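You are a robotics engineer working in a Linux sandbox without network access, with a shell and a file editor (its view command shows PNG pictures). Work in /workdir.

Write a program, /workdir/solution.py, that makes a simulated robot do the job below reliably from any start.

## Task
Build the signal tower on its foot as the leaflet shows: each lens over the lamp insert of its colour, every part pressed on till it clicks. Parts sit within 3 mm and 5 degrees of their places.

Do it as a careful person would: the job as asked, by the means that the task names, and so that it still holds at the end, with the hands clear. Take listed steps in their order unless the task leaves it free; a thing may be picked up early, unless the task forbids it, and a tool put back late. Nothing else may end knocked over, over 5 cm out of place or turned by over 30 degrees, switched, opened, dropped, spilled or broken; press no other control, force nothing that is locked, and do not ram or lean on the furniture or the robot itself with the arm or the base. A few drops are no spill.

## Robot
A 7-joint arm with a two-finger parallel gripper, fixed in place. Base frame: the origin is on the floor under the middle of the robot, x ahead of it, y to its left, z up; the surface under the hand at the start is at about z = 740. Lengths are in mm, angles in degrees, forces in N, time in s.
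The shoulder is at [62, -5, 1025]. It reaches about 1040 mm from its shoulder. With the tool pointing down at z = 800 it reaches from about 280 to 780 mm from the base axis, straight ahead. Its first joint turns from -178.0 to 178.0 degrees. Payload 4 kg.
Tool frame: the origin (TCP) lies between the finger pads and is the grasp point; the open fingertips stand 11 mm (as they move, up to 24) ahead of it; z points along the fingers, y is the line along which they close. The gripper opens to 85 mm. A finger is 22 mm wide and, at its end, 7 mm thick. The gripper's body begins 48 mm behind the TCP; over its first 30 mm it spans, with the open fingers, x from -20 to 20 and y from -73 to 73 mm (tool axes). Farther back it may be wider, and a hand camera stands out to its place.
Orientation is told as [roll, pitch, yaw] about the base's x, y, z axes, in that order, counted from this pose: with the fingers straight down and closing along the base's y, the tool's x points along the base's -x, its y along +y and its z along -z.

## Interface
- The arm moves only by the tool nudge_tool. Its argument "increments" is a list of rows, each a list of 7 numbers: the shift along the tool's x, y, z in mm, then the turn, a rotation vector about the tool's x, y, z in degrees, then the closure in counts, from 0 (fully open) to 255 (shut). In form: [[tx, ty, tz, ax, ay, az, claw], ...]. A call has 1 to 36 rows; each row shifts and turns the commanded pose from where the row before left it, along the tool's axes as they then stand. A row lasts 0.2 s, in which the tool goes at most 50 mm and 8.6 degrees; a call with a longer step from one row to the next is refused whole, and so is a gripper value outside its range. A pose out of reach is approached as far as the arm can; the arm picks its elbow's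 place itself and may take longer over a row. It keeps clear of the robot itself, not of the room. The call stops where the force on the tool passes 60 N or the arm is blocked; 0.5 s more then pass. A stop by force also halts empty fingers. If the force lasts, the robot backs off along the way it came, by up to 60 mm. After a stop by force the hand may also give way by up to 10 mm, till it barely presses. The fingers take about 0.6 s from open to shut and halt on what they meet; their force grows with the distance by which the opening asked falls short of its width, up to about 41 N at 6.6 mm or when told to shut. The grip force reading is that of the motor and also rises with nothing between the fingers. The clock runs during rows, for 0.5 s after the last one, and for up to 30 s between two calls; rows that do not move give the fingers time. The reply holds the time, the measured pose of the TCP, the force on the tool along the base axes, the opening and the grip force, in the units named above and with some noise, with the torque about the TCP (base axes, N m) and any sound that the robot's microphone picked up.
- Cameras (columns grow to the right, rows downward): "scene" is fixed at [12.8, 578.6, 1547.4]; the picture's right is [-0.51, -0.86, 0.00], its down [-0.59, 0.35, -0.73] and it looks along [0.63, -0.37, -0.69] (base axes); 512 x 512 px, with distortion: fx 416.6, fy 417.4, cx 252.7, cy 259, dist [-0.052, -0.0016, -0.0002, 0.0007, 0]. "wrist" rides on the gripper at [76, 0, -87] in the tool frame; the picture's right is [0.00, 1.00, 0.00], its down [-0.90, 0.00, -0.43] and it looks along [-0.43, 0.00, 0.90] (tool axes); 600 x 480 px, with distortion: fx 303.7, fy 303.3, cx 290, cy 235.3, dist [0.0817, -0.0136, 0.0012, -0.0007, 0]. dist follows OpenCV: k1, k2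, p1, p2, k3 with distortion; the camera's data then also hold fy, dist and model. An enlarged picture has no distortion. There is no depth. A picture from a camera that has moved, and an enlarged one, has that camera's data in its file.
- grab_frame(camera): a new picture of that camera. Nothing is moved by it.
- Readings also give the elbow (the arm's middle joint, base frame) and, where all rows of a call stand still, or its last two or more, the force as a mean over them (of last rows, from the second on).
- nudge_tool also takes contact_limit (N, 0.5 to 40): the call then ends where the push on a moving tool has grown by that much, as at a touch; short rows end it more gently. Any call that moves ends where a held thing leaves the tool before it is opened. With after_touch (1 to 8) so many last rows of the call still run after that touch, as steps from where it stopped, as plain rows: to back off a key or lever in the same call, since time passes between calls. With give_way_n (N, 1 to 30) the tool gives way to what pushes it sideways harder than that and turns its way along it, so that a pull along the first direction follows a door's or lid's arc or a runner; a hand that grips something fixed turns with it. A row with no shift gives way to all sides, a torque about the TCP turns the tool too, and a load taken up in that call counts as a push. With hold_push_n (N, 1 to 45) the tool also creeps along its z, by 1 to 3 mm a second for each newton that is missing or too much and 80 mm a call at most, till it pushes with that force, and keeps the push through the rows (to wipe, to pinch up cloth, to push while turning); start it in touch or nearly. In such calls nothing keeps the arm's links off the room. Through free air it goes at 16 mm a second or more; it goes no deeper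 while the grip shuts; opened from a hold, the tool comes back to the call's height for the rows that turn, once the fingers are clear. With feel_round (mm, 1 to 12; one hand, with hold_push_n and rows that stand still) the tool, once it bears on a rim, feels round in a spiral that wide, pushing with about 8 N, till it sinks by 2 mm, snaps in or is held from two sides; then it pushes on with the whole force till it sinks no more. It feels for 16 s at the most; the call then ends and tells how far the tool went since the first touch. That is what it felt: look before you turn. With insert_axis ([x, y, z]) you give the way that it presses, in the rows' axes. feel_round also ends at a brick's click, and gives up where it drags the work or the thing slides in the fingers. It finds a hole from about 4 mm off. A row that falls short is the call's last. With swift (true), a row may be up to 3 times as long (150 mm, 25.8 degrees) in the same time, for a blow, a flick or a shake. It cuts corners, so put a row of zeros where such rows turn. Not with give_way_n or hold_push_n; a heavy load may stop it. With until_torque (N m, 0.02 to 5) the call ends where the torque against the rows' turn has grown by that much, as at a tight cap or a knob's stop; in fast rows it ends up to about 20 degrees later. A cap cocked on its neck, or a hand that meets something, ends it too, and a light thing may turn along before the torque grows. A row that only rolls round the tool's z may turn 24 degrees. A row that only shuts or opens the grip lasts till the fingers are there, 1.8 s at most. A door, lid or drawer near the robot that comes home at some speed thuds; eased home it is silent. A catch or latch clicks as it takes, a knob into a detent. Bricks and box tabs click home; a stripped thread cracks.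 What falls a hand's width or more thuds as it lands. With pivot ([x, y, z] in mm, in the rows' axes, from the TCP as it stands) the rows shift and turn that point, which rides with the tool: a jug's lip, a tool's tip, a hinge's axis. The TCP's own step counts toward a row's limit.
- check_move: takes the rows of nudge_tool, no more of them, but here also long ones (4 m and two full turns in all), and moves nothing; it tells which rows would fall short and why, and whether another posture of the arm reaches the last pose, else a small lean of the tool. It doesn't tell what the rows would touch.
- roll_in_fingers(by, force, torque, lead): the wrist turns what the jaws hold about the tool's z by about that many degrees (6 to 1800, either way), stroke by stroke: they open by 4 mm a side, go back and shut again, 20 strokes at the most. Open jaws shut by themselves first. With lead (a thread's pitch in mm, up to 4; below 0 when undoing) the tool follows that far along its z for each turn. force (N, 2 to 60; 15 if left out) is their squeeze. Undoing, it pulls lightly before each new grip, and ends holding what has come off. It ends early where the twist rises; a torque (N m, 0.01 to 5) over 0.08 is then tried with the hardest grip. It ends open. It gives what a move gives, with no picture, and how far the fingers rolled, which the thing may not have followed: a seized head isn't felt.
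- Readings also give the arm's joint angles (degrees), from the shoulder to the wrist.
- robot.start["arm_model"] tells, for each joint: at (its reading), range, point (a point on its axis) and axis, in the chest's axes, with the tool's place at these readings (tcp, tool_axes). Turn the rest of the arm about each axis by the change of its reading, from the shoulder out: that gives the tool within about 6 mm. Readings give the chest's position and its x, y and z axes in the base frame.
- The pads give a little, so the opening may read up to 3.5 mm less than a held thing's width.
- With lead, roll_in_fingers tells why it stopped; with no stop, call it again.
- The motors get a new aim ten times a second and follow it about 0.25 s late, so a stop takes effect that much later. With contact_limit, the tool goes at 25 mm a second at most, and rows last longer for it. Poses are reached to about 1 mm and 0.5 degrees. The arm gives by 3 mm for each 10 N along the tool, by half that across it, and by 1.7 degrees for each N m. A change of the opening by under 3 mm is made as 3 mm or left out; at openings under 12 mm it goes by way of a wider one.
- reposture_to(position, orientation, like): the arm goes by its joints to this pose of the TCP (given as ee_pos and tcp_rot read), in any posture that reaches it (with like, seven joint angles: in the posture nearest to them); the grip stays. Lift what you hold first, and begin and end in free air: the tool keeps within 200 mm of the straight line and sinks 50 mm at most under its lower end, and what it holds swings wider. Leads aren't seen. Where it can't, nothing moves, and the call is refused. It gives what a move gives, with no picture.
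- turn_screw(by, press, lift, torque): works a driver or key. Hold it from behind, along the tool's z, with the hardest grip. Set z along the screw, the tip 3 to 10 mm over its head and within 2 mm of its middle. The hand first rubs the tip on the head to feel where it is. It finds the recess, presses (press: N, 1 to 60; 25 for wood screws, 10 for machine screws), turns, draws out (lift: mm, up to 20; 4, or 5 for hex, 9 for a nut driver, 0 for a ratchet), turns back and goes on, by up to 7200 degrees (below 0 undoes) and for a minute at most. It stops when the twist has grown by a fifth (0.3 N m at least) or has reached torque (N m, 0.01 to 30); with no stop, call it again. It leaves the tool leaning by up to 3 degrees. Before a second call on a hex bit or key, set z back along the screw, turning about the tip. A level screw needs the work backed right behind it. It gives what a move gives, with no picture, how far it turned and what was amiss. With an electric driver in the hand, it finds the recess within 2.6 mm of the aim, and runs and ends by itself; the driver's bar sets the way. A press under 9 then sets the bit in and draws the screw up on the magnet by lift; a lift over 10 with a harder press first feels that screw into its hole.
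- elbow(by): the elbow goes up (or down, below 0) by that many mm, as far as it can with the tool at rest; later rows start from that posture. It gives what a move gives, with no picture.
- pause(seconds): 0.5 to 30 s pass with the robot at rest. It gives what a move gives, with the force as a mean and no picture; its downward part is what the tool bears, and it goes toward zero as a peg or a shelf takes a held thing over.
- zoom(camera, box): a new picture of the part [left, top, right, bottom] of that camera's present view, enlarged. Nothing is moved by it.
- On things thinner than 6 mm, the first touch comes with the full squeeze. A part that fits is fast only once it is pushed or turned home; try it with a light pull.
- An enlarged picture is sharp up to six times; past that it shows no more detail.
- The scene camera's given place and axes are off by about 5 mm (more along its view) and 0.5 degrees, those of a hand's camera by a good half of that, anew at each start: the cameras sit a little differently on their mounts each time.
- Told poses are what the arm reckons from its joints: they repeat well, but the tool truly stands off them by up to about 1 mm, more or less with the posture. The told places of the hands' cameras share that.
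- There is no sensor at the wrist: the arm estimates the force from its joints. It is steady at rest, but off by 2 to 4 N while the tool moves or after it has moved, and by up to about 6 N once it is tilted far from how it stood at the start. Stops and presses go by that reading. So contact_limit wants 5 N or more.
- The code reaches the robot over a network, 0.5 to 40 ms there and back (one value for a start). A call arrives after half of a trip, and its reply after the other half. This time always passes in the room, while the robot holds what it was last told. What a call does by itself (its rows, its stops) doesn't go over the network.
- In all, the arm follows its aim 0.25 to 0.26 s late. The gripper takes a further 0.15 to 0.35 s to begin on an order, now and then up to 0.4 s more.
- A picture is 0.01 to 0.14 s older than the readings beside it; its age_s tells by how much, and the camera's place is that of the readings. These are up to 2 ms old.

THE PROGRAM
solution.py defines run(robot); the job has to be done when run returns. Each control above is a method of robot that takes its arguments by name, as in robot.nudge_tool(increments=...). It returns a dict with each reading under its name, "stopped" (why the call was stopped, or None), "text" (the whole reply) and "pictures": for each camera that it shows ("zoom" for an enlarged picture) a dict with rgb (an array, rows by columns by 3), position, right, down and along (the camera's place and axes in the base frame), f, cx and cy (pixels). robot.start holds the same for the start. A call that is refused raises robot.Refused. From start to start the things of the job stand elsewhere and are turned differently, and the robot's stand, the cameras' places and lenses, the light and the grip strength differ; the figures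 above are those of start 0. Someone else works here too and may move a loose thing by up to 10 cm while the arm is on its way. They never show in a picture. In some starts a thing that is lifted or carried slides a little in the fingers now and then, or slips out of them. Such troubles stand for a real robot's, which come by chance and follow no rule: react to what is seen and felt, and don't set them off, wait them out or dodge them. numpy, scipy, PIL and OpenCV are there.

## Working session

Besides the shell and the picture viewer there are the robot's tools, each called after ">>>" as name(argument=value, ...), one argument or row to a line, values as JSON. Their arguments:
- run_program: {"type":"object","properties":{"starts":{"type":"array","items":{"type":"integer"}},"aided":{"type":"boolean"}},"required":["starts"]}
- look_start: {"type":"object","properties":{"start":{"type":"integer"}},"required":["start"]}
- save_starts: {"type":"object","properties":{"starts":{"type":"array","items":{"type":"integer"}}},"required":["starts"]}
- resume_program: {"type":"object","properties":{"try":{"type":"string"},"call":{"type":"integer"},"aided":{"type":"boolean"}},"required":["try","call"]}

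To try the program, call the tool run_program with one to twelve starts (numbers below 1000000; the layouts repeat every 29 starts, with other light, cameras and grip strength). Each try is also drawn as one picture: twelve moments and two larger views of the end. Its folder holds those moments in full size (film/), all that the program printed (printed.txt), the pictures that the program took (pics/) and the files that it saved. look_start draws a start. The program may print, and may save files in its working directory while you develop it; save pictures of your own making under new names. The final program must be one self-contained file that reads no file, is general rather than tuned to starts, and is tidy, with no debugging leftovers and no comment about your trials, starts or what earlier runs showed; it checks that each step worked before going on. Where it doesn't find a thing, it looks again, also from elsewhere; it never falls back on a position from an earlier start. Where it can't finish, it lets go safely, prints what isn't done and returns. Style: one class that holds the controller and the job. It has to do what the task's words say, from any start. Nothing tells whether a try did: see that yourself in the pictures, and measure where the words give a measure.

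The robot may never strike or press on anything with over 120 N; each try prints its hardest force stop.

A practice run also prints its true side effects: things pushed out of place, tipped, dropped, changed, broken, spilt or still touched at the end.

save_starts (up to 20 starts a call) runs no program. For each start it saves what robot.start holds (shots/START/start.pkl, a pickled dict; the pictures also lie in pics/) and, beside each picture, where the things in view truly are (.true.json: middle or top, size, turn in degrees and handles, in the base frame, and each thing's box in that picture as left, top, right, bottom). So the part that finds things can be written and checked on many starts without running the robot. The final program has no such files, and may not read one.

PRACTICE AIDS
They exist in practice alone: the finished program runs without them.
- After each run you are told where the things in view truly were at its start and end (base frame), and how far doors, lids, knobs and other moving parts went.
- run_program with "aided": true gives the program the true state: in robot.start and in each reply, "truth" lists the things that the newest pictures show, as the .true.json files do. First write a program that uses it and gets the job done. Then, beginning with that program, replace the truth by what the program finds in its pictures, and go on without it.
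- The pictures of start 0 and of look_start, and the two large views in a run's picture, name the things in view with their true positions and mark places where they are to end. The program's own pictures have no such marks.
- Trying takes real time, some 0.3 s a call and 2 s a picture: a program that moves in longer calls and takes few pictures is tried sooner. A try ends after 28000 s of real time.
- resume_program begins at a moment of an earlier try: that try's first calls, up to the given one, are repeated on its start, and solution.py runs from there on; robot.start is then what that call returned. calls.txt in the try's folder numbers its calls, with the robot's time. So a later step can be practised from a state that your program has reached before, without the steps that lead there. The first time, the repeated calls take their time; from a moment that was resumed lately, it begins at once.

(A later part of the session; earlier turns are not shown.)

```bash
cd /workdir && sed -n 860,1275p main.py
```

```text
        for yaw, view in product(range(180), views):
            for long, wide, side in ((0, 1, 0), (1, 0, 90), (0, 1, 180), (1, 0, 270)):
                out = heading(yaw + side)
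                line = self.foot.base + UP * PLATE[2] + out * PLATE[long] + share * heading(yaw + side + 90) * PLATE[wide]
                across = self.project(view, line[:, None] + np.linspace(-2, 2, 5)[:, None] * out)
                profile = map_coordinates(view.channels[BLACK], [across[..., 1], across[..., 0]], order=1, mode="nearest")
                scores[yaw] = scores.get(yaw, 0) + np.abs(np.median(np.diff(profile), axis=0)).sum()
        self.plate_yaw = max(scores, key=scores.get)

    def survey(self, wanted, least=1):
        """Looks over the table from above, from ever more places, till the wanted things are found."""
        places = [(0, 550, 40), (-28, 550, 40), (28, 550, 40), (14, 470, 16), (-14, 470, 16), (-42, 510, 28),
                  (42, 510, 28), (14, 700, 42), (-14, 700, 42), (-62, 540, 36), (62, 540, 36)]
        for count, (side, radius, tilt) in enumerate(places, 1):
            towards = azimuth(self.middle) + side
            if self.visit(heading(towards) * radius + UP * (self.table + 340), tool_frame(tilt, towards)):
                self.scan()
            if count >= least and all(part.base is not None for part in wanted):
                return True
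        return False

    def calibrate(self):
        """Measures the foot from several sides, which also tells how the camera sits on its mount."""
        rows, values, views = [], [], []
        outwards = azimuth(self.foot.base)
        for side, tilt, distance in ((-90, 0, 65), (-90, 30, 110), (0, 0, 55), (0, 35, 70), (90, 30, 110), (90, 0, 65)):
            rotation = tool_frame(tilt, outwards + side)
            if not self.visit(self.rim() - rotation[:, 2] * distance, rotation):
                continue
            view = self.look(self.foot.base + UP * 20, 75)
            fit = self.fit(view, self.foot.segments, [(self.foot.base, UP)], np.diag([5, 5, 5]),
                           others=self.solids_near(self.foot.base, self.foot))
            if fit.score < .55:
                continue
            lever = np.cross(np.eye(3), self.rotation.T @ (fit.base - view.eye)).T
            root = np.linalg.cholesky(np.linalg.inv(fit.covariance + .4 ** 2 * np.eye(3))).T
            rows.append(root @ np.c_[np.eye(3), -self.rotation, -self.rotation @ lever])
            values.append(root @ (fit.base - self.foot.base))
            views.append(view)
        if len(views) < 3:
            raise RuntimeError("the foot could not be measured")
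        prior = np.diag(1 / np.array([50, 50, 1, 3, 3, 3, .006, .006, .006]))
        solution = np.linalg.lstsq(np.vstack(rows + [prior]), np.concatenate(values + [np.zeros(9)]), rcond=None)[0]
        self.foot.base = self.foot.base + solution[:3]
        self.mount_shift, self.mount_turn = solution[3:6], solution[6:]
        self.table = self.foot.base[2]
        for view in views:
            view.eye = view.eye + view.rotation @ self.mount_shift
            view.axes = Rotation.from_rotvec(view.rotation @ self.mount_turn).as_matrix() @ view.axes
        self.find_plate(views)

    # ------------------------------------------------------------ planning grips
    def seat(self, part):
        """Where the base of the next part belongs."""
        return self.rim() - UP * part.sink

    def is_seated(self, part):
        return (part.base is not None and np.linalg.norm(part.base - self.seat(part)) < 5
                and angle_between(part.axis, UP) < 8)

    def goals(self, part, aside):
        """Where a part may be put, best first: on the tower, or on a free spot for a better grip."""
        spots = np.array([heading(azimuth(self.middle) + side) * radius + UP * self.table
                          for side in range(-45, 46, 3) for radius in range(440, 700, 20)])
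        things = self.obstacles(part)
        room = np.min([distance(spots + UP * 10) for distance in things], 0)
        outside = [max(-cv2.pointPolygonTest(self.area, (x, y), True), 0) for x, y, _ in spots]
        spot = spots[np.argmax(np.minimum(room, 110) - 2 * np.array(outside)
                               + .2 * np.minimum(np.linalg.norm(spots - self.foot.base, axis=1), 250)
                               - .1 * np.abs(np.linalg.norm(spots[:, :2], axis=1) - 560))]
        goals = [] if aside else [Record(base=self.seat(part), axis=UP, cost=0, on_tower=True)]
        if part.kind != "insert":
            goals.append(Record(base=spot, axis=UP, cost=200, on_tower=False))
        for side in (0, 45, -45, 90, -90, 135, -135):
            axis = heading(azimuth(spot) + 180 + side)
            goals.append(Record(base=spot + UP * part.radius - axis * part.middle, axis=axis,
                                cost=250 + abs(side) / 2, on_tower=False))
        return goals

    def choose(self, options, without, gaps):
        """The cheapest of some tool poses that the arm reaches from above with the hand clear.

        An option has a position, a rotation, the width between the fingers, a lift
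        and a cost. The chosen one also gets an opening and its joints when lifted.
        """
        for option in options:
            option.joints, awkward = self.posture(option.position + UP * option.lift, option.rotation,
                                                  self.joints, -option.lift)
            option.cost += awkward
        obstacles, best = self.obstacles(without), Record(cost=np.inf)
        for option in sorted(options, key=lambda option: option.cost):
            for gap in gaps:
                cost = option.cost + 9 * (gaps[0] - gap)
                if cost >= best.cost:
                    break
                local = np.vstack([hand_points(option.width), hand_points(option.width + 2 * gap)])
                points, spare = option.position + local @ option.rotation.T, 4 * (local[:, 2] < -40)
                room = np.array([(distance(points) - spare).min() for distance in obstacles])
                cost += .5 * (np.maximum(10 - room, 0) ** 2).sum()
                if (room.min() > 1 and (points[:, 2] - 2 * spare).min() > self.table + 1 and cost < best.cost
                        and self.arm_clearance(option.joints, obstacles) > 10):
                    best = Record(**{**vars(option), "cost": cost, "opening": option.width + 2 * gap})
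        return best if np.isfinite(best.cost) else None

    def plan_place(self, hold, goals):
        """The tool pose that brings a part, held in a given way, to the first goal that allows it."""
        for goal in goals:
            lift = self.summit()[2] + 10 - goal.base[2] if goal.on_tower else 65
            options = [Record(position=goal.base - rotation @ hold.base, rotation=rotation, width=hold.width,
                              lift=lift, goal=goal, cost=goal.cost + angle_between(rotation[:, 2], -UP) ** 2 / 80)
                       for rotation in rolls(goal.axis, hold.axis)
                       if angle_between(rotation[:, 2], -UP) < (95 if goal.on_tower else 62)]
            best = self.choose(options, hold.part, [5])
            if best:
                return best
        return None

    def hold_of(self, part, rotation):
        """How a resting part best lies between the pads of a tool so turned; None if it can't."""
        axis, up = rotation.T @ part.axis, rotation[2]
        by_ends = abs(axis[1]) > .7
        width, level = (part.height, part.height / 2) if by_ends else (2 * part.radius, np.mean(part.band))
        line = (np.arange(-6, 7)[:, None] * np.array([1., 0, 0]) if by_ends
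                else (np.arange(*part.band)[:, None] + .5 - level) * axis)
        tip = fingertip(width)
        middles = np.mgrid[-12:13, 0:1, -30:9:.5].reshape(3, -1).T + UP * tip
        contact = middles[:, None] + line
        touching = (np.abs(contact[..., 0]) < 9.5) & (np.abs(contact[..., 2] - tip + 18) < 17)
        overlap = touching.sum(1)
        centre = (contact * touching[..., None]).sum(1) / np.maximum(overlap, 1)[:, None]
        bases = middles - axis * level
        corners = np.array(list(product((-11, 11), (-width / 2 - 7, width / 2 + 7), [tip])))
        floor = self.floor_at(part.base + part.axis * part.middle)
        over_floor = (corners @ up).min() - bases @ up + part.base[2] - floor
        over_base = (corners @ axis).min() - bases @ axis - part.bare if axis[2] < .2 and not by_ends else 4
        inmost = bases[:, 2] + min(axis[2] * part.height, 0) - part.radius * np.hypot(*axis[:2])
        merit = (np.minimum(overlap, 24) - .3 * np.abs((centre - bases) @ axis - part.middle)
                 - .2 * np.abs(centre[:, 0]) + .3 * np.minimum(tip - centre[:, 2], 10)
                 + .6 * np.minimum(over_floor, 4) + .2 * np.minimum(over_floor, 12) + .5 * np.minimum(over_base, 4))
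        merit[(overlap < 8) | (over_floor < 1.8) | (over_base < 0) | (inmost < tip - 52)] = -np.inf
        best = merit.argmax()
        if not np.isfinite(merit[best]):
            return None
        return Record(part=part, base=bases[best], axis=axis, width=width, cost=2 * max(16 - overlap[best], 0))

    def plan_grip(self, part, goals):
        """The tool pose for picking a part that also suits putting it down."""
        options, sight = [], unit(self.mount.eye)
        for axis in [turn([0, 1., 0], lean) @ -UP for lean in range(0, 360, 10)] + [heading(90), heading(-90)]:
            grips = []
            for rotation in rolls(part.axis, axis):
                tilt, slant = angle_between(rotation[:, 2], -UP), abs(rotation[2, 1])
                hold = self.hold_of(part, rotation) if tilt < 62 and slant < .55 else None
                if hold:
                    position = part.base - rotation @ hold.base
                    lowest = position[2] + (hand_points(hold.width) @ rotation[2]).min()
                    grips.append(Record(position=position, rotation=rotation, width=hold.width, hold=hold,
                                        lift=max(self.table + 62 - lowest, 30),
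                                        cost=hold.cost + tilt ** 2 / 80 + 80 * slant
                                        + 2 * max(28 - angle_between(axis, sight), 0)))
            grip = self.choose(grips, part, [8, 5.5, 3.5])
            place = grip and self.plan_place(grip.hold, goals)
            if place:
                grip.cost += place.cost
                options.append(grip)
        return min(options, key=lambda option: option.cost, default=None)

    # ------------------------------------------------------------ handling a part
    def pick(self, part, grip):
        """Takes a part, measuring it again at each stage of the way down. True if it is held."""
        planned = (part.base, part.axis)
        if not self.travel(grip.position + UP * grip.lift, grip.rotation, grip.joints, grip.opening):
            return False
        self.scan()
        for height, tolerance in ((12, 4), (0, 3), (0, 2.5)):
            if part.base is None or not self.inspect(part):
                break
            if np.linalg.norm(part.base - planned[0]) > tolerance or angle_between(part.axis, planned[1]) > 10:
                break
            planned = (part.base, part.axis)
            rotation = swing(grip.rotation @ grip.hold.axis, part.axis) @ grip.rotation
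            position = part.base - rotation @ grip.hold.base
            if np.linalg.norm(position - self.position) < 2:
                return self.lift(part, grip)
            if not self.move(position + UP * height, rotation, contact_limit=10):
                break
        self.move(self.aim[0] + UP * max(grip.position[2] + grip.lift - self.aim[0][2], 0))
        return False

    def lift(self, part, grip):
        """Shuts the fingers on a part and lifts it. True if it came along."""
        base, axis = self.rotation.T @ (part.base - self.position), self.rotation.T @ part.axis
        self.grip(0)
        if -5 < self.opening - grip.width < 3:
            axis = swing(axis, grip.hold.axis if abs(axis[1]) > .7 else unit(axis * [1, 0, 1])) @ axis
            self.held = Record(part=part, axis=axis, width=grip.width,
                               base=base + [0, grip.hold.base[1] - base[1], 0])
            self.rise(grip.lift, speed=80)
        else:
            self.grip(grip.opening)
            self.rise(grip.lift)
        return self.measure_held()

    def measure_held(self):
        """Measures how the held part lies in the fingers, where it may have slid. False if it is gone."""
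        if not self.held:
            return False
        held, part = self.held, self.held.part
        x, y, z = self.rotation.T
        for _ in range(2):
            base, axis = self.held_base(), self.rotation @ held.axis
            middle = base + axis * part.middle
            view = self.look(middle, np.hypot(part.radius, part.height / 2) + 8)
            sight = unit(np.cross(y, np.cross(middle - view.eye, y)))
            others = self.solids_near(middle)
            fit = near = self.fit(view, part.segments, [(base, axis)], [2 * np.cross(sight, y), y, 2 * sight],
                                  lambda _: [x, 3 * y, z], others)
            if near.score < .62:
                guesses = [(middle - slide * (UP - y * y[2]) - leaning * part.middle, leaning)
                           for slide in (0, 9, 18, 27) for leaning in turn(y, np.arange(-45, 46, 15)) @ axis]
                far = self.fit(view, part.segments, guesses, [4 * np.cross(sight, y), y, 5 * sight],
                               lambda _: [2 * x, 10 * y, 2 * z], others)
                fit = far if far.score > near.score + .08 else near
            if fit.score > .4:
                held.base, held.axis = self.rotation.T @ (fit.base - self.position), self.rotation.T @ fit.axis
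            if fit is near:
                break
        return True

    def held_base(self):
        return self.position + self.rotation @ self.held.base

    def bring(self, base, axis, **options):
        """Moves the held part to a pose nearby. True if it got there, still held."""
        correction = swing(self.rotation @ self.held.axis, axis)
        shift = base - correction @ self.rotation @ self.held.base - self.position
        return self.move(self.aim[0] + shift, correction @ self.aim[1], **options) and self.held is not None

    def put(self, goals):
        """Carries the held part to a goal and lets it go there."""
        part = self.held.part
        for miss in (0, 0, 2, -2, 4, -4):
            place = self.held and self.plan_place(self.held, goals)
            if not place:
                return
            goal, base = place.goal, place.goal.base
            from_camera = unit((place.rotation @ (self.held.base - self.mount.eye)) * [1, 1, 0])
            hover = place.position + UP * place.lift
            if not self.travel(hover, place.rotation, place.joints):
                continue
            if goal.on_tower:
                base = base + self.tower_offset(from_camera) + miss * from_camera
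            if self.lower(base, goal, place.lift):
                self.let_go(place.opening, place.lift + 30)
                return
            if not self.held:
                part.base, part.axis = goal.base, goal.axis
                return

    def tower_offset(self, from_camera):
        """How far from its known place the tower is seen, from the pose for setting a part on."""
        start = self.aim[0]
        hidden = self.held.part.kind != "insert"
        if hidden:
            self.move(start + 50 * from_camera)
        segments, base, axis = self.tower()
        held = [(self.held.part.segments, self.held_base(), self.rotation @ self.held.axis)] if self.held else []
        fit = self.fit(self.look(self.rim(), 50), segments, [(base, axis)], np.diag([1.5, 1.5, .5]), others=held)
        if hidden:
            self.move(start)
        return (fit.base - base) * [1, 1, 0] if fit.score > .6 else np.zeros(3)

    def lower(self, base, goal, lift):
        """Lowers the held part to just above its place; where it is blocked, it is lifted again."""
        engaged = self.held.part.sink if self.held and goal.on_tower else 4
        for height in (lift, engaged + 4):
            if not self.measure_held() or not self.bring(base + UP * height, goal.axis, contact_limit=10):
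                break
        else:
            if self.measure_held() and np.linalg.norm((self.held_base() - base)[:2]) > .5:
                self.bring(base + UP * (engaged + 3), goal.axis, contact_limit=10)
            if self.held:
                self.bring(base + UP * (2.2 if goal.on_tower else 1), goal.axis, speed=12, contact_limit=8)
            if self.held and self.held_base()[2] < base[2] + 4.5:
                return True
        self.rise(max(base[2] + lift - self.held_base()[2], 0) if self.held else lift)
        return False

    def let_go(self, opening, lift):
        part = self.held.part
        part.base, part.axis = self.held_base() - UP, self.rotation @ self.held.axis
        self.held = None
        self.grip(opening)
        self.rise(lift)

    def press(self, part, since):
        """Checks that a part sits on the tower and presses it till it has clicked."""
        top, tip = self.seat(part) + UP * part.height, fingertip(part.thumb)
        options = [Record(position=top - rotation @ [-11 * np.sign(tilt), 0, tip], rotation=rotation,
                          width=part.thumb, lift=30, cost=abs(tilt) + 10 * (tilt < 0))
                   for tilt in (10, 20, 30, 40, -10, -20, -30)
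                   for rotation in (tool_frame(tilt, towards) for towards in range(0, 360, 20))]
        pose = self.choose(options, part, [0])
        if not pose or not self.travel(pose.position + UP * pose.lift, pose.rotation, pose.joints):
            return False
        fit = self.fit(self.look(top - UP * part.height / 2, 48), part.segments, [(self.seat(part), UP)],
                       np.diag([2.5, 2.5, 2]), lambda axis: np.eye(3)[:2] * 3, [self.tower()])
        part.base, part.axis = (fit.base, fit.axis) if fit.score > .45 else (None, None)
        if not self.is_seated(part):
            return False
        self.grip(part.thumb)
        clicked = False
        for force in PRESS_FORCES:
            if not self.move(pose.position + UP * 4.5, contact_limit=8):
                break
            start = len(self.sounds)
            self.push(force, 3.5)
            clicked = self.heard("snap", since) and not self.heard("pop", start)
            if clicked:
                break
        self.rise(pose.lift + 10)
        return clicked

    def push(self, force, gap):
        """Pushes straight down from a gap above, and eases off the same way.

        The tool is aimed along the arm's give, so that it doesn't pull sideways.
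        """
        give, resting = self.give(), self.force[2]
        way = -give * (force - 5 + gap / give[2])
        self.move(self.aim[0] + way, speed=15, rest=3)
        for _ in range(3):
            missing = force - abs(self.force[2] - resting)
            if missing < 2:
                break
            step = -give * min(missing, 8)
            self.move(self.aim[0] + step, speed=15, rest=3)
            way = way + step
        self.move(self.aim[0] - way, speed=25, rest=3)

    # ------------------------------------------------------------ the job
    def prepare(self):
        """Finds the foot and the leaflet, measures the foot, and then finds the parts."""
        if not self.survey([self.foot], least=3):
            raise RuntimeError("the foot was not found")
        self.place_leaflet()
        self.calibrate()
        for part in self.parts:
            part.base = None
        self.survey(self.parts, least=3)
        places = [thing.base[:2] for thing in self.parts + [self.foot] if thing.base is not None]
        self.area = cv2.convexHull(np.array(places, np.float32))

    def find(self, part):
        """Looks for a part from where the hand is, and then from all over the table."""
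        if part.base is None and self.visit(self.position + UP * 60, self.rotation):
            self.scan()
        if part.base is None and not self.survey([part]):
            raise RuntimeError(f"the {part.name} was not found")

    def fetch(self, part):
        """Moves a part towards the tower; if it is hemmed in, moves a neighbour aside instead."""
        others = sorted((p for p in self.loose() if p is not part and p.base is not None),
                        key=lambda p: np.linalg.norm(p.base - part.base))
        for thing in [part] + others[:3]:
            goals = self.goals(thing, aside=thing is not part)
            grip = self.plan_grip(thing, goals)
            if grip:
                if self.pick(thing, grip):
                    self.put(goals)
                if self.held:
                    self.put(self.goals(thing, aside=True))
                if self.held:
                    raise RuntimeError(f"the {thing.name} could not be put down")
                return
        raise RuntimeError(f"there is no way to grip the {part.name}")

    def fix(self, part):
        """Sets a part on the tower and presses it home."""
        since = len(self.sounds)
        for _ in range(14):
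            self.find(part)
            if not self.is_seated(part):
                since = len(self.sounds)
                self.fetch(part)
            if self.is_seated(part) and self.press(part, since):
                self.built.append(part)
                return
        raise RuntimeError(f"the {part.name} did not click home")

    def withdraw(self):
        """Lays down what is still held and takes the hand away."""
        if self.held:
            self.move(self.aim[0] - UP * (self.position[2] - self.table), contact_limit=8)
        if self.held:
            self.let_go(self.held.width + 10, 60)
        self.visit(heading(azimuth(self.middle)) * 450 + UP * (self.table + 360), tool_frame(10, azimuth(self.middle)))

    def build(self):
        try:
            self.prepare()
            for part in self.parts:
                self.fix(part)
        except (RuntimeError, self.robot.Refused) as trouble:
            print(f"Stopped: {trouble}. Not mounted: {', '.join(p.name for p in self.parts[len(self.built):])}.")
        else:
            print("The tower is built; every part has clicked home.")
        self.withdraw()


def run(robot):
    TowerBuilder(robot).build()
```

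```bash
cd /workdir && cat dev.py hook.py mk.sh summ.sh off1.py replay.py; ls tmp runs | head -120
```

```text
# development helpers (not part of the final program)
import json, glob, time, pickle
def dload(f):
    p=json.load(open(f.replace('.png','.json')))
    for k in ['position','right','down','along','dist']:
        if k in p: p[k]=np.array(p[k])
    p['rgb']=cv2.imread(f)[...,::-1].copy(); return p
def overlay(b,view,solids,k=1,gamma=.7):
    im=cv2.resize((255*(view.rgb/255.)**gamma).astype(np.uint8)[...,::-1],None,fx=k,fy=k,interpolation=cv2.INTER_CUBIC).copy()
    for seg,base,axis in solids:
        e=b.edges(view,seg,base,axis,())
        for (u,v),f in zip((e.pixels+.5)*k-.5,e.faint): cv2.circle(im,(int(round(u*16)),int(round(v*16))),16,(255,0,255) if f else (255,255,0),-1,cv2.LINE_AA,4)
    return im
def outline_of(b,view,im,fn,k=1,z=None):
    px=np.mgrid[0:view.size[1]:2,0:view.size[0]:2][::-1].reshape(2,-1).T.astype(float)
    d=fn(b.on_level(view,px,z)).reshape(-1,(view.size[0]+1)//2)
    for c in cv2.findContours((d<.01).astype(np.uint8),cv2.RETR_LIST,cv2.CHAIN_APPROX_NONE)[0]: cv2.polylines(im,[c*2*k],True,(0,0,255),1)
_vo=TowerBuilder.view_of
def _view_of(self,picture):
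    v=_vo(self,picture); v.rgb=picture['rgb']; self.last_view=v; return v
TowerBuilder.view_of=_view_of
# logging harness
import traceback, base64, os
np.set_printoptions(precision=1,suppress=True,linewidth=250)
LOG=open('log.txt','w'); ST=Record(t=0,n=0,truth={},pic=0,depth=0,b=None)
def log(*a): print(f'[{ST.n} {ST.t:.0f}]'+' '*ST.depth,*a,file=LOG,flush=True)
def tkey(name): w=name.split(); return w[0]+' '+w[-1]
def note_truth(r):
    for x in r.get('truth') or []:
        if isinstance(x,dict) and 'name' in x: ST.truth[tkey(x['name'])]=(ST.n,x)
class Spy:
    def __init__(s,r): s.r=r; s.start=r.start; s.Refused=r.Refused; note_truth(r.start)
    def __getattr__(s,name):
        def call(**kw):
            try: r=getattr(s.r,name)(**kw)
            except s.r.Refused as e: log('  REFUSED',name,np.round(kw.get('like',0)),str(e)[:80]); raise
            ST.k=getattr(ST,'k',0)+(name in('zoom','grab_frame')); ST.n+=1; ST.t=r.get('time_s',ST.t); note_truth(r); ST.last=r
            if name=='reposture_to': log('  .repost',np.round(kw['like']),'dq',np.abs(np.array(r['joint angles'])-kw['like']).max().round(0),'err',np.array(r['ee_pos'])-kw['position'],r.get('heard') or '',r['stopped'] or '')
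            if name=='nudge_tool':
                inc=np.array(kw['increments']); e=np.array(r['ee_pos'])-ST.b.aim[0]
                if r.get('heard') or r['stopped'] or np.linalg.norm(e)>1.5 or not inc[:,:6].any():
                    log('  .nudge',len(inc),'at',np.array(r['ee_pos']),'err',e,'F',r.get('mean force',r['force']),'w',r['grip_width'],('HEARD '+str(r['heard'])) if r.get('heard') else '',(r['stopped'] or '')[:70])
            return r
        return call
def terr(part,base,axis):
    t=ST.truth.get(part.name)
    if not t or base is None or ST.n-t[0]>1: return ''
    m=t[1]['centre']
    return f'TERR {base+axis*part.height/2-np.array(m)}'
def wrap(name,fmt=None,pre=None):
    f=getattr(TowerBuilder,name)
    def g(self,*a,**k):
        if pre: log(name,pre(self,*a,**k))
        t=time.process_time(); ST.depth+=bool(pre)
        try: r=f(self,*a,**k)
        finally: ST.depth-=bool(pre)
        if fmt:
            try: s=fmt(self,r,*a,**k)
            except Exception as e: s=f'HOOK {e!r}'
            if s is not None: log(name,'->',s,f'cpu{time.process_time()-t:.1f}' if time.process_time()-t>1.5 else '')
        return r
    setattr(TowerBuilder,name,g)
def lean(axis): return round(np.degrees(np.arctan2(axis[0],-axis[2])),1)
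def f_fit(self,r,view,seg,guesses,shifts,turns=None,others=()):
    ST.fit=r
    if not view.dist.any() and SAVE:
        ST.pic+=1; im=overlay(self,view,[(seg,r.base,r.axis)]); cv2.putText(im,f'{ST.n} {r.score:.2f} {r.seen:.2f}',(5,25),0,.8,(0,255,255),2)
        cv2.imwrite(f'f{ST.n:04d}.jpg',im)
        import sys; fr=sys._getframe(2); tag=fr.f_code.co_name if fr.f_code.co_name!='fit_resting' else 'inspect'
        with open('fits.pkl','ab') as fh: pickle.dump(dict(k=ST.k,n=ST.n,tag=tag,state={k:getattr(self,k) for k in('position','rotation','opening','mount_shift','mount_turn','white','joints')},seg=seg,guesses=guesses,shifts=shifts,turns=[(turns or (lambda a:[]))(a) for b,a in guesses],others=others,result=r,truth=ST.last.get('truth')),fh)
def f_scan(self,r):
    if SAVE:
        v=ST.whole; im=overlay(self,v,[(p.segments,p.base,p.axis) for p in self.loose()+[self.foot] if p.base is not None])
        if self.leaflet: outline_of(self,v,im,self.leaflet_distance,z=740)
        if self.holder: outline_of(self,v,im,block(*self.holder,760),z=756)
        if self.plate_yaw is not None: outline_of(self,v,im,block(self.foot.base,self.plate_yaw,55,45,760),z=748)
        cv2.imwrite(f's{ST.n:04d}.jpg',im)
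    return 'unknown: '+','.join(p.name for p in self.loose()+[self.foot] if p.base is None)
def f_look(self,r,at=None,radius=0):
    if at is None: ST.whole=r
    if 'ee_pos' in ST.last and np.linalg.norm(np.array(ST.last['ee_pos'])-self.position)>.35: return f'drift {np.array(ST.last["ee_pos"])-self.position}'
def fs(): return f'sc {ST.fit.score:.2f}/{ST.fit.seen:.2f}'
def pose(o): return f'pos {o.position} tilt {angle_between(o.rotation[:,2],-UP):.0f} q {o.joints.round()} cost {o.cost:.0f} open {o.opening}' if o else None
SAVE=True
wrap('fit',f_fit); wrap('scan',f_scan); wrap('look',f_look)
wrap('inspect',lambda s,r,p,*a,**k:f'{p.name} {fs()} {ST.fit.base} {ST.fit.axis.round(2).tolist()} {terr(p,p.base,p.axis)}')
wrap('calibrate',lambda s,r:f'foot {s.foot.base} shift {s.mount_shift} turn {np.degrees(s.mount_turn).round(2).tolist()} plate {s.plate_yaw} leaflet {s.leaflet} holder {s.holder}')
wrap('prepare',lambda s,r:' '.join(f'\n    {p.name} {p.base} {p.axis}' for p in s.parts))
wrap('plan_grip',lambda s,r,p,g:f'{p.name} {pose(r)}'+(f' lean {lean(r.hold.axis)} base {r.hold.base} y {r.hold.axis[1]:.0f}' if r else ''))
wrap('measure_held',lambda s,r:f'{fs()} base {s.held.base} lean {lean(s.held.axis)} y {np.degrees(s.held.axis[1]):.1f} {terr(s.held.part,s.held_base(),s.rotation@s.held.axis)}' if r else 'LOST')
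wrap('tower_offset',lambda s,r,*a:f'{fs()} {r}')
wrap('travel',lambda s,r,p,R,q,*a:None if r else f'FAILED {p} {q.round()}')
wrap('pick',lambda s,r,*a:r,lambda s,p,g:p.name)
wrap('put',None,lambda s,g:'')
wrap('lower',lambda s,r,base,*a:f'{r} '+(f'{s.held_base()-base}' if s.held else 'LOST'),lambda s,b,g,l:f'{b} tower {g.on_tower} tilt {angle_between(s.rotation[:,2],-UP):.0f} q {s.joints.round()}')
wrap('press',lambda s,r,p,*a:f'{r} {fs()} {ST.fit.base-s.seat(p)} tilt {angle_between(ST.fit.axis,UP):.1f}',lambda s,p,*a:p.name)
wrap('push',None,lambda s,f,g:f'{f} give {s.give().round(2).tolist()} F0 {s.force} tilt {angle_between(s.rotation[:,2],-UP):.0f}')
def snapshot(s,p):
    d={k:v for k,v in vars(s).items() if k not in('robot','last_view','paper','fix','prepare')}
    pickle.dump((d,ST.n),open(f'state{ST.n:04d}.pkl','wb')); return '===== '+p.name
wrap('fix',None,snapshot)
def run(robot):
    spy=Spy(robot)
    if STATE:
        b=TowerBuilder.__new__(TowerBuilder); d,ST.n=pickle.loads(base64.b64decode(STATE)); vars(b).update(d); b.robot=spy; b.paper=[]; ST.b=b
        b.prepare=lambda:None
        done=list(b.built); fix=b.fix; b.fix=lambda p:None if any(p is x for x in done) else fix(p)
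    else: ST.b=b=TowerBuilder(spy)
    if STOP:
        fix2=b.fix
        def f(p):
            if len(b.built)>=STOP: raise RuntimeError('dev stop')
            fix2(p)
        b.fix=f
    try: b.build()
    except Exception: log(traceback.format_exc()); print(traceback.format_exc()[-150:])
    print('time',ST.t,'calls',ST.n,'cpu',round(time.process_time()))
#!/bin/bash
# mk.sh [stop] [state.pkl]
cd /workdir
cat main.py dev.py hook.py > solution.py
echo "STOP=${1:-0}" >> solution.py
if [ -n "$2" ]; then echo "STATE='$(base64 -w0 $2)'" >> solution.py; else echo "STATE=None" >> solution.py; fi
python -m pyflakes main.py 2>/dev/null
python -c "import ast;ast.parse(open('solution.py').read())"
#!/bin/bash
for d in "$@"; do echo "## $d"; grep -h "calibrate\|REFUSED\|FAILED\|LOST\|pop\|thud\|-> False\|-> None\|tower False\|Traceback\|Error\|60 N" $d/log.txt | sed 's/np.float64//g;s/array//g' | cut -c1-${W:-150} | head -${N:-14}; done
exec(open('main.py').read());exec(open('dev.py').read());exec(open('tmp/lay.py').read())
np.set_printoptions(precision=1,suppress=True,linewidth=200)
import sys
class Fake:
    def __init__(s,n): s.start=pickle.load(open(f'shots/{n}/start.pkl','rb'))
    def grab_frame(s,camera): return {'pictures':{'wrist':s.pic}}
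    def zoom(s,camera,box): return {'pictures':{'zoom':s.pic}}
def setpose(b,pic):
    c=b.camera_of(pic);b.rotation=c.axes@b.mount.axes.T;b.position=c.eye-b.rotation@b.mount.eye
if __name__=='__main__':
  ims=[]
  for n in map(int,sys.argv[1:]):
    r=Fake(n);b=TowerBuilder(r);fs=sorted(glob.glob(f'runs/016_start{n}/pics/*wrist.png'))[-3:]
    t=time.time();vs=[]
    for f in (fs[1],fs[0],fs[2]):
        r.pic=dload(f);setpose(b,r.pic);b.scan();vs.append(b.last_view)
    b.place_leaflet()
    s=f'{n} t={time.time()-t:.1f} foot {b.foot.base} holder {b.holder is not None} leaflet {b.leaflet}\n  '
    for p in b.parts:
        T=[v for k,v in LAY[n].items() if k.split()[0]==p.name.split()[0] and k.split()[-1]==p.kind][0]
        s+=f'{p.name[0]}{p.kind[0]} '+('MISSING ' if p.base is None else f'{p.base+p.axis*p.height/2-T[:3]} '+(f'{(azimuth(p.axis)-T[3]+45)%90-45:.0f}° ' if p.kind=='insert' else ''))
    print(s)
    im=overlay(b,vs[0],[(p.segments,p.base,p.axis) for p in b.parts+[b.foot] if p.base is not None])
    if b.leaflet: outline_of(b,vs[0],im,b.leaflet_distance,z=740)
    if b.holder: outline_of(b,vs[0],im,block(*b.holder,760),z=756)
    im[cv2.morphologyEx(vs[0].beyond_hand if hasattr(vs[0],'beyond_hand') else np.ones(im.shape[:2],np.uint8),cv2.MORPH_GRADIENT,np.ones((2,2)))>0]=(0,255,0)
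    ims.append(im)
  while len(ims)%3: ims.append(ims[0]*0)
  cv2.imwrite('tmp/m1.png',np.vstack([np.hstack(ims[i:i+3]) for i in range(0,len(ims),3)]))
exec(open('off1.py').read().split("if __name__")[0])
def load_fits(run):
    out=[];fs=sorted((f for f in glob.glob(f'runs/{run}/pics/*.png') if '/000_' not in f and 'scene' not in f),key=lambda f:int(f.split('/')[-1].split('_')[0]))
    with open(f'runs/{run}/fits.pkl','rb') as fh:
        while True:
            try: d=pickle.load(fh)
            except EOFError: break
            d['file']=fs[d['k']-1]; d['run']=run; out.append(d)
    return out
B=TowerBuilder(Fake(2))
def view_for(d):
    vars(B).update(d['state']); return B.view_of(dload(d['file']))
def kind_of(d):
    seg=d['seg']; h=seg[:,[0,2]].max()
    if seg[0,0]>5: return 'foot' if len(seg)<16 else 'tower'
    return {35:'insert',50:'lens',37:'buzzer',19:'cap'}[round(h)]
def seg_for(d):
    k=kind_of(d)
    if k=='tower': return d['seg']
    col=[m for m in d['seg'][:,4].astype(int) if m<4]
    return segments_of(MATERIALS[col[0]] if col else 'grey' if k=='cap' else 'black',k)
def refit(d,v=None,seg=None):
    v=v or view_for(d); ax=np.array([a for b,a in d['guesses']])
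    return B.fit(v,seg_for(d) if seg is None else seg,d['guesses'],d['shifts'],lambda a:d['turns'][(ax@a).argmax()],d['others'])
def truth_of(d,r):
    h=d['seg'][:,[0,2]].max(); c=r.base+r.axis*h/2; k=kind_of(d)
    ts=[np.array(t['centre']) for t in d['truth'] or [] if t['name'].endswith(k)]
    return min((c-t for t in ts),key=np.linalg.norm,default=None)
runs:
003_start0
004_start0
005_start2
006_start2
007_start2
008_start2
009_start2
010_start2
011_start2
012_start2
013_start2
014_start2
015_start0
016_start0
016_start13
016_start14
016_start17
016_start18
016_start20
016_start22
016_start23
016_start27
016_start5
016_start6
016_start9
017_start0
017_start6
018_start2
019_start2
020_start2
021_start2
023_start0
023_start13
023_start17

tmp:
a.png
b.png
fitc.py
hue.py
lay.py
layouts.txt
m1.png
main_v0.py
sc0.png
sc12.png
sc18.png
sc24.png
sc6.png
t_first.py
t_kin.py
t_kin2.py
t_m2.py
t_model.py
t_paper.py
t_plan.py
t_refit.py
```

```bash
cd /workdir && cat tmp/t_plan.py | head -40; awk -F'[][ ]' '$2>=185 && $2<=215' runs/023_start13/log.txt | cut -c1-220 | head -50; ls runs/023_start13/s0*.jpg
```

```text
exec(open('off1.py').read().split("if __name__")[0])
for n in (9,13,17,22):
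    r=Fake(n);b=TowerBuilder(r);fs=sorted(glob.glob(f'runs/016_start{n}/pics/*wrist.png'))[-3:]
    for f in (fs[1],fs[0],fs[2]):
        r.pic=dload(f);setpose(b,r.pic);b.scan()
    b.place_leaflet(); b.plate_yaw=90
    b.area=cv2.convexHull(np.array([p.base[:2] for p in b.parts if p.base is not None],np.float32))
    b.joints=np.array([0,10,0,90,0,60,0.])
    for p in b.parts:
        if p.base is not None:
            t=time.time();goals=b.goals(p,False);g=b.plan_grip(p,goals)
            if g:
                pl=b.plan_place(g.hold,goals)
                print(n,p.name,p.base,f'{time.time()-t:.1f}s lean',np.degrees(np.arctan2(g.hold.axis[0],-g.hold.axis[2])).round(),g.hold.base,g.joints.round(),g.opening,round(g.cost),'|',pl.goal.on_tower,pl.joints.round(),round(pl.cost))
            else: print(n,p.name,'NONE')
        b.built.append(p)
[185 277]  press -> True sc 0.82/1.00 [-0.3 -0.5  1.4] tilt 0.3 
[185 277] fix ===== orange insert
[185 277]  plan_grip -> orange insert None 
[185 277]  plan_grip -> grey cap pos [ 583.7 -354.7  763. ] tilt 0 q [-34.  56.   0.  59.   0.  65.   4.] cost 222 open 70 lean 0.0 base [ 0.   0.  23.2] y 0 
[185 277]  pick grey cap
[187 280]     .nudge 1 at [ 637.4 -207.1  988.7] err [ 0.  -0.3  0.1] F [-0.31, -1.03, 0.13] w 70.4  
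[188 282]     .repost [-34.  53.   0.  57.   0.  70.   4.] dq 1.0 err [-0.3 -0.  -0.2]  
[190 283]   scan -> unknown:  
[191 283]   inspect -> grey cap sc 0.94/1.00 [ 578.  -353.3  740.2] [0.0, 0.0, 1.0] TERR [ 0.  -0.3  0.7] 
[192 284]     .nudge 2 at [ 583.8 -354.5  822.2] err [0.1 0.2 0.2] F [-1.27, 0.0, 0.3] w 70.4  
[192 284]  pick -> False 
[192 284]  plan_grip -> orange insert None 
[192 284]  plan_grip -> grey cap pos [ 578.  -353.3  763.4] tilt 0 q [-34.  55.   0.  61.   0.  64.   4.] cost 221 open 70 lean 0.0 base [ 0.   0.  23.2] y 0 
[192 284]  pick grey cap
[194 286]   scan -> unknown:  
[195 286]   inspect -> grey cap sc 0.99/1.00 [ 578.4 -353.3  740. ] [0.0, 0.0, 1.0] TERR [ 0.4 -0.3  0.5] 
[197 290]   inspect -> grey cap sc 0.91/1.00 [ 578.1 -352.9  740.1] [0.0, 0.0, 1.0] TERR [0.1 0.1 0.6] 
[199 291]   inspect -> grey cap sc 0.95/1.00 [ 578.3 -352.8  740.4] [0.0, 0.0, 1.0] TERR [0.3 0.2 0.9] 
[200 293]     .nudge 1 at [ 578.3 -352.8  763.4] err [0.2 0.1 0.2] F [-1.57, -2.31, 0.05] w 53.0  
[202 294]   measure_held -> sc 0.77/1.00 base [-0.3 -0.3 23.4] lean 0.3 y -0.0 TERR [0.5 0.5 0.3] 
[202 294]  pick -> True 
[202 294]  put 
[203 298]     .repost [-26.  29.   0. 116.  -0.  35.  -4.] dq 1.0 err [-0.2 -0.3 -0.2]  
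[203 298]   lower [ 405.3 -171.3  739.9] tower False tilt 0 q [-26.  29.   0. 116.  -0.  35.  -3.]
[204 298]    measure_held -> sc 0.82/1.00 base [ 0.1 -0.1 23.4] lean 0.4 y 0.0 TERR [0.3 0.  0.2] 
[206 299]    measure_held -> sc 0.81/1.00 base [-0.4  0.3 23.5] lean 0.4 y 0.0 TERR [ 0.4 -0.1  0.6] 
[208 302]    measure_held -> sc 0.81/1.00 base [-0.  -0.3 23.2] lean 0.3 y -0.0 TERR [0.  1.4 0.2] 
[210 305]   lower -> True [-0.3  0.4  1.1] 
[211 306]     .nudge 1 at [ 404.9 -171.2  764.4] err [-0.1  0.2 -0. ] F [-1.74, -0.54, 0.81] w 63.9  
[212 308]  plan_grip -> orange insert None 
[212 308]  plan_grip -> grey cap pos [ 405.1 -171.   763.6] tilt 0 q [-26.  30.   0. 116.  -0.  35.  -3.] cost 216 open 70 lean 0.0 base [-0.   0.  23.7] y -0 
[212 308]  pick grey cap
[213 310]     .nudge 1 at [ 404.5 -171.5  859.7] err [-0.5 -0.1  0.3] F [-0.27, -0.46, -1.16] w 70.0  
[215 311]   scan -> unknown:  
runs/023_start13/s0002.jpg
runs/023_start13/s0004.jpg
runs/023_start13/s0006.jpg
runs/023_start13/s0023.jpg
runs/023_start13/s0025.jpg
runs/023_start13/s0027.jpg
runs/023_start13/s0030.jpg
runs/023_start13/s0033.jpg
runs/023_start13/s0037.jpg
runs/023_start13/s0072.jpg
runs/023_start13/s0076.jpg
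runs/023_start13/s0110.jpg
runs/023_start13/s0114.jpg
runs/023_start13/s0150.jpg
runs/023_start13/s0154.jpg
runs/023_start13/s0190.jpg
runs/023_start13/s0194.jpg
runs/023_start13/s0215.jpg
runs/023_start13/s0236.jpg
runs/023_start13/s0256.jpg
runs/023_start13/s0277.jpg
runs/023_start13/s0297.jpg
runs/023_start13/s0318.jpg
runs/023_start13/s0339.jpg
runs/023_start13/s0359.jpg
runs/023_start13/s0380.jpg
runs/023_start13/s0401.jpg
runs/023_start13/s0422.jpg
runs/023_start13/s0443.jpg
```

```bash
cd /workdir && cat tmp/lay.py; head -30 tmp/layouts.txt | cut -c1-400; grep -n "calibrate" -A12 runs/023_start13/log.txt | cut -c1-260 | grep -v "repost\|nudge" | head -20; grep "^    [a-z]" runs/023_start13/log.txt
```

```text
import re,numpy as np,json,glob
LAY={}
t=open('/workdir/tmp/layouts.txt').read().split('--- ')[1:]
for b in t:
    h,l=b.strip().split('\n');n=int(h.split()[0]);d={}
    for m in re.finditer(r'([a-z ]+) \[(-?\d+), (-?\d+), (-?\d+)\] y(-?\d+)',l): d[m[1].strip()]=np.array([float(m[i]) for i in (2,3,4,5)])
    LAY[n]=d
--- 0 [519.1, -79.3, 1002.9] [0.0, 0.0, 0.0] [  12.8  578.6 1547.4] [-0.1, 0.1, 1025.0]
black buzzer [699, 171, 758] y99 t0; blue insert [573, 230, 750] y-118 t90; blue lens [495, 408, 765] y66 t0; green insert [730, -92, 750] y-19 t90; green lens [506, 239, 765] y-67 t0; grey cap [792, 59, 749] y-37 t0; insert holder [610, 60, 748] y-90 t0; orange insert [686, 261, 758] y-108 t90; orange lens [679, 625, 765] y-111 t0; red insert [517, 89, 750] y118 t90; red lens [652, 510, 765] y-79
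--- 1 [328.1, 322.1, 1030.6] [0.0, 0.0, 0.0] [ -78.1  940.9 1506. ] [0.1, -0.0, 1024.9]
black buzzer [465, 319, 758] y-54 t0; blue insert [524, -90, 750] y53 t90; blue lens [643, 525, 765] y77 t0; green insert [743, 91, 750] y-23 t90; green lens [416, 427, 765] y153 t0; grey cap [750, 185, 749] y67 t0; insert holder [560, 110, 748] y-90 t0; orange insert [443, 209, 750] y-8 t90; orange lens [652, 658, 765] y34 t0; red insert [726, -40, 750] y-108 t90; red lens [437, 532, 765] y-152 t
--- 2 [333.4, -262.8, 1093.6] [0.0, 0.0, 0.0] [ 463.2 -741.4 1509.9] [-0.0, -0.1, 1024.8]
black buzzer [428, -290, 758] y-100 t0; blue insert [518, -123, 750] y-31 t90; blue lens [585, 275, 765] y-80 t0; green insert [561, 178, 750] y45 t90; green lens [726, -47, 765] y-137 t0; grey cap [484, -54, 749] y74 t0; insert holder [560, -290, 748] y-90 t0; orange insert [638, -358, 750] y-107 t90; orange lens [488, 50, 765] y87 t0; red insert [504, -367, 750] y-63 t90; red lens [605, 104, 765
--- 3 [432.5, 271.4, 1076.3] [0.0, 0.0, 0.0] [ 383.  -595.3 1601.4] [-0.1, 0.2, 1024.9]
black buzzer [606, 180, 758] y-6 t0; blue insert [678, 95, 750] y-84 t90; blue lens [763, 102, 765] y-87 t0; green insert [568, -48, 750] y78 t90; green lens [691, -96, 765] y-51 t0; grey cap [795, -124, 749] y-168 t0; orange insert [644, -389, 750] y-104 t90; orange lens [465, 291, 765] y136 t0; red insert [663, -196, 750] y35 t90; red lens [440, 132, 765] y31 t0
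--- 4 [454.2, 107.1, 1098.0] [0.1, 0.0, -0.1] [  41.   667.5 1984.9] [-0.0, -0.0, 1024.6]
black buzzer [636, 233, 758] y74 t0; blue insert [532, -222, 750] y162 t90; blue lens [751, 349, 765] y80 t0; green insert [688, 117, 750] y161 t90; green lens [530, 337, 765] y-129 t0; grey cap [363, -1, 749] y-92 t0; insert holder [560, -90, 748] y-90 t0; orange insert [689, -119, 750] y142 t90; orange lens [612, 504, 765] y10 t0; red insert [748, 77, 750] y82 t90; red lens [637, 370, 765] y-157
--- 5 [484.8, -12.6, 1034.2] [0.0, -0.1, 0.0] [ 940.4  510.7 1479.6] [-0.1, -0.1, 1024.7]
black buzzer [610, -351, 758] y60 t0; blue insert [680, -188, 758] y81 t90; blue lens [599, -49, 765] y51 t0; green insert [528, -169, 750] y-133 t90; green lens [761, 1, 765] y26 t0; grey cap [497, -441, 749] y-18 t0; insert holder [438, -353, 748] y-135 t0; orange insert [470, -572, 750] y-127 t90; orange lens [751, -284, 765] y-55 t0; red insert [391, -234, 750] y-94 t90; red lens [767, -167, 7
--- 6 [488.0, 141.8, 1056.2] [0.0, 0.0, -0.1] [ 149.8 -642.4 1420.2] [-0.0, -0.1, 1024.7]
black buzzer [692, 203, 758] y110 t0; blue insert [741, -120, 750] y-106 t90; blue lens [574, 360, 765] y82 t0; green insert [460, -242, 750] y74 t90; green lens [698, -11, 765] y169 t0; grey cap [862, -222, 749] y73 t0; orange insert [631, -310, 750] y99 t90; orange lens [451, 220, 765] y152 t0; red insert [497, 5, 750] y-150 t90; red lens [567, 195, 765] y-29 t0
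--- 7 [330.3, 382.4, 1007.9] [0.1, 0.1, -0.1] [ 153.2 -260.4 1652.1] [0.1, 0.0, 1024.8]
black buzzer [479, 196, 758] y-142 t0; blue insert [504, 11, 750] y85 t90; blue lens [752, 201, 765] y2 t0; green insert [801, 124, 750] y68 t90; green lens [583, 378, 765] y-35 t0; grey cap [387, -143, 749] y128 t0; orange insert [727, 3, 750] y11 t90; orange lens [703, 286, 765] y134 t0; red insert [397, -13, 750] y-145 t90; red lens [655, 527, 765] y-22 t0
--- 8 [488.3, -237.9, 1008.1] [0.0, 0.0, 0.0] [ 255.  1177.3 1791.8] [0.1, -0.0, 1024.9]
black buzzer [777, -91, 758] y-84 t0; blue insert [737, 133, 750] y-175 t90; blue lens [751, 244, 765] y107 t0; green insert [442, -31, 750] y180 t90; green lens [575, 615, 765] y-35 t0; grey cap [535, -114, 749] y-110 t0; insert holder [610, 60, 748] y-90 t0; orange insert [792, 136, 750] y-178 t90; orange lens [511, 260, 765] y101 t0; red insert [535, 95, 750] y132 t90; red lens [460, 469, 765] 
--- 9 [445.3, 54.3, 1083.1] [0.0, -0.1, -0.1] [-247.3 -574.5 1781.8] [0.0, 0.1, 1024.9]
black buzzer [609, -322, 758] y3 t0; blue insert [437, -557, 750] y-31 t90; blue lens [608, -80, 765] y-170 t0; green insert [505, -139, 750] y52 t90; green lens [728, 5, 765] y141 t0; grey cap [556, -528, 749] y-52 t0; orange insert [409, -274, 750] y35 t90; orange lens [916, -4, 765] y11 t0; red insert [627, -435, 750] y-64 t90; red lens [791, -190, 765] y70 t0
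--- 10 [447.8, 106.7, 1106.9] [0.1, -0.1, -0.1] [ 187.   796.  1542.2] [-0.0, -0.1, 1024.9]
black buzzer [718, 165, 758] y94 t0; blue insert [496, -71, 750] y-38 t90; blue lens [446, 285, 765] y2 t0; green insert [603, -131, 750] y-132 t90; green lens [489, 463, 765] y103 t0; grey cap [334, 155, 749] y-149 t0; insert holder [560, 10, 748] y-90 t0; orange insert [657, 64, 750] y-5 t90; orange lens [668, 488, 765] y155 t0; red insert [710, -82, 750] y-32 t90; red lens [552, 564, 765] y142 
--- 11 [447.4, 60.2, 1060.8] [0.0, 0.0, 0.0] [ -48.5 -682.5 1554.2] [0.0, -0.1, 1024.9]
black buzzer [270, -450, 758] y9 t0; blue insert [487, -96, 750] y112 t90; blue lens [726, -256, 765] y-169 t0; green insert [477, -200, 750] y-108 t90; green lens [646, -42, 765] y125 t0; grey cap [622, -370, 749] y146 t0; orange insert [544, -325, 750] y-107 t90; orange lens [850, -73, 765] y61 t0; red insert [654, -100, 750] y-91 t90; red lens [695, 76, 765] y-19 t0
--- 12 [449.2, 218.3, 1009.8] [0.0, 0.0, 0.0] [ 207.2 -417.  1695.4] [-0.1, 0.0, 1024.8]
black buzzer [773, -43, 758] y-130 t0; blue insert [490, -112, 750] y-140 t90; blue lens [677, 353, 765] y67 t0; green insert [790, 29, 750] y-179 t90; green lens [809, 274, 765] y-95 t0; grey cap [905, -238, 749] y68 t0; orange insert [679, -334, 750] y-75 t90; orange lens [549, 185, 765] y162 t0; red insert [688, -107, 750] y-156 t90; red lens [556, 49, 765] y-88 t0
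--- 13 [430.5, -331.6, 1064.3] [-0.2, 0.2, 0.3] [ 954.   493.5 1606.6] [-0.2, -0.1, 1024.8]
black buzzer [402, -553, 758] y-31 t0; blue insert [443, -234, 750] y45 t90; blue lens [866, -122, 765] y53 t0; green insert [344, -231, 750] y-98 t90; green lens [724, -299, 765] y102 t0; grey cap [578, -353, 749] y-39 t0; insert holder [458, -358, 748] y-134 t0; orange insert [468, -283, 750] y-164 t90; orange lens [730, -32, 765] y78 t0; red insert [573, -104, 750] y50 t90; red lens [572, 80, 7
--- 14 [456.2, 58.0, 1096.7] [0.0, 0.0, 0.0] [1055.2  786.5 1741.7] [0.2, -0.0, 1024.8]
black buzzer [342, -385, 758] y-104 t0; blue insert [502, -265, 750] y-123 t90; blue lens [944, -211, 765] y67 t0; green insert [588, -356, 750] y-101 t90; green lens [662, -113, 765] y-110 t0; grey cap [664, -480, 749] y129 t0; orange insert [440, -201, 750] y-22 t90; orange lens [784, -246, 765] y71 t0; red insert [481, -164, 750] y148 t90; red lens [941, -74, 765] y-167 t0
13:[18 47] calibrate -> foot [ 630.3 -204.3  739.9] shift [-0.4 -0.8  0. ] turn [-0.19, 0.3, -0.49] plate 46 leaflet (array([ 968. , -123.5,  740. ]), np.float64(-45.39794567656712), 220.0) holder None cpu3.0
15-[21 52] inspect -> blue insert sc 0.80/1.00 [ 455.3 -225.2  749.4] [-0.7, -0.72, 0.0] TERR [ 0.1 -3.8 -0.5] 
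16-[22 52] inspect -> orange insert sc 0.86/1.00 [ 463.6 -270.1  749.5] [0.29, -0.96, 0.0] TERR [ 0.8 -3.9 -0.4] 
17-[23 52] inspect -> red insert sc 0.87/1.00 [583.  -92.5 749.3] [-0.63, -0.77, 0.0] TERR [-1.1 -2.1 -0.7] 
18-[23 52] scan -> unknown: green insert,red lens cpu3.6
20-[25 58] scan -> unknown: green insert,red lens 
22-[27 62] scan -> unknown: green insert,red lens 
24-[30 65] inspect -> green insert sc 0.91/0.70 [ 345.1 -252.9  749.8] [0.13, 0.99, 0.0] TERR [ 3.3 -4.5 -0.2] 
25-[30 65] scan -> unknown:  
    blue insert [ 455.3 -225.2  749.4] [-0.7 -0.7  0. ] 
    blue lens [ 872.8 -120.   739.9] [0. 0. 1.] 
    green insert [ 345.1 -252.9  749.8] [0.1 1.  0. ] 
    green lens [ 732.6 -301.9  739.9] [0. 0. 1.] 
    orange insert [ 463.6 -270.1  749.5] [ 0.3 -1.   0. ] 
    orange lens [734.  -31.5 739.9] [0. 0. 1.] 
    red insert [583.  -92.5 749.3] [-0.6 -0.8  0. ] 
    red lens [571.5  79.9 739.9] [0. 0. 1.] 
    black buzzer [ 403.8 -554.6  739.9] [0. 0. 1.] 
    grey cap [ 583.7 -354.7  739.9] [0. 0. 1.] cpu12.7
```

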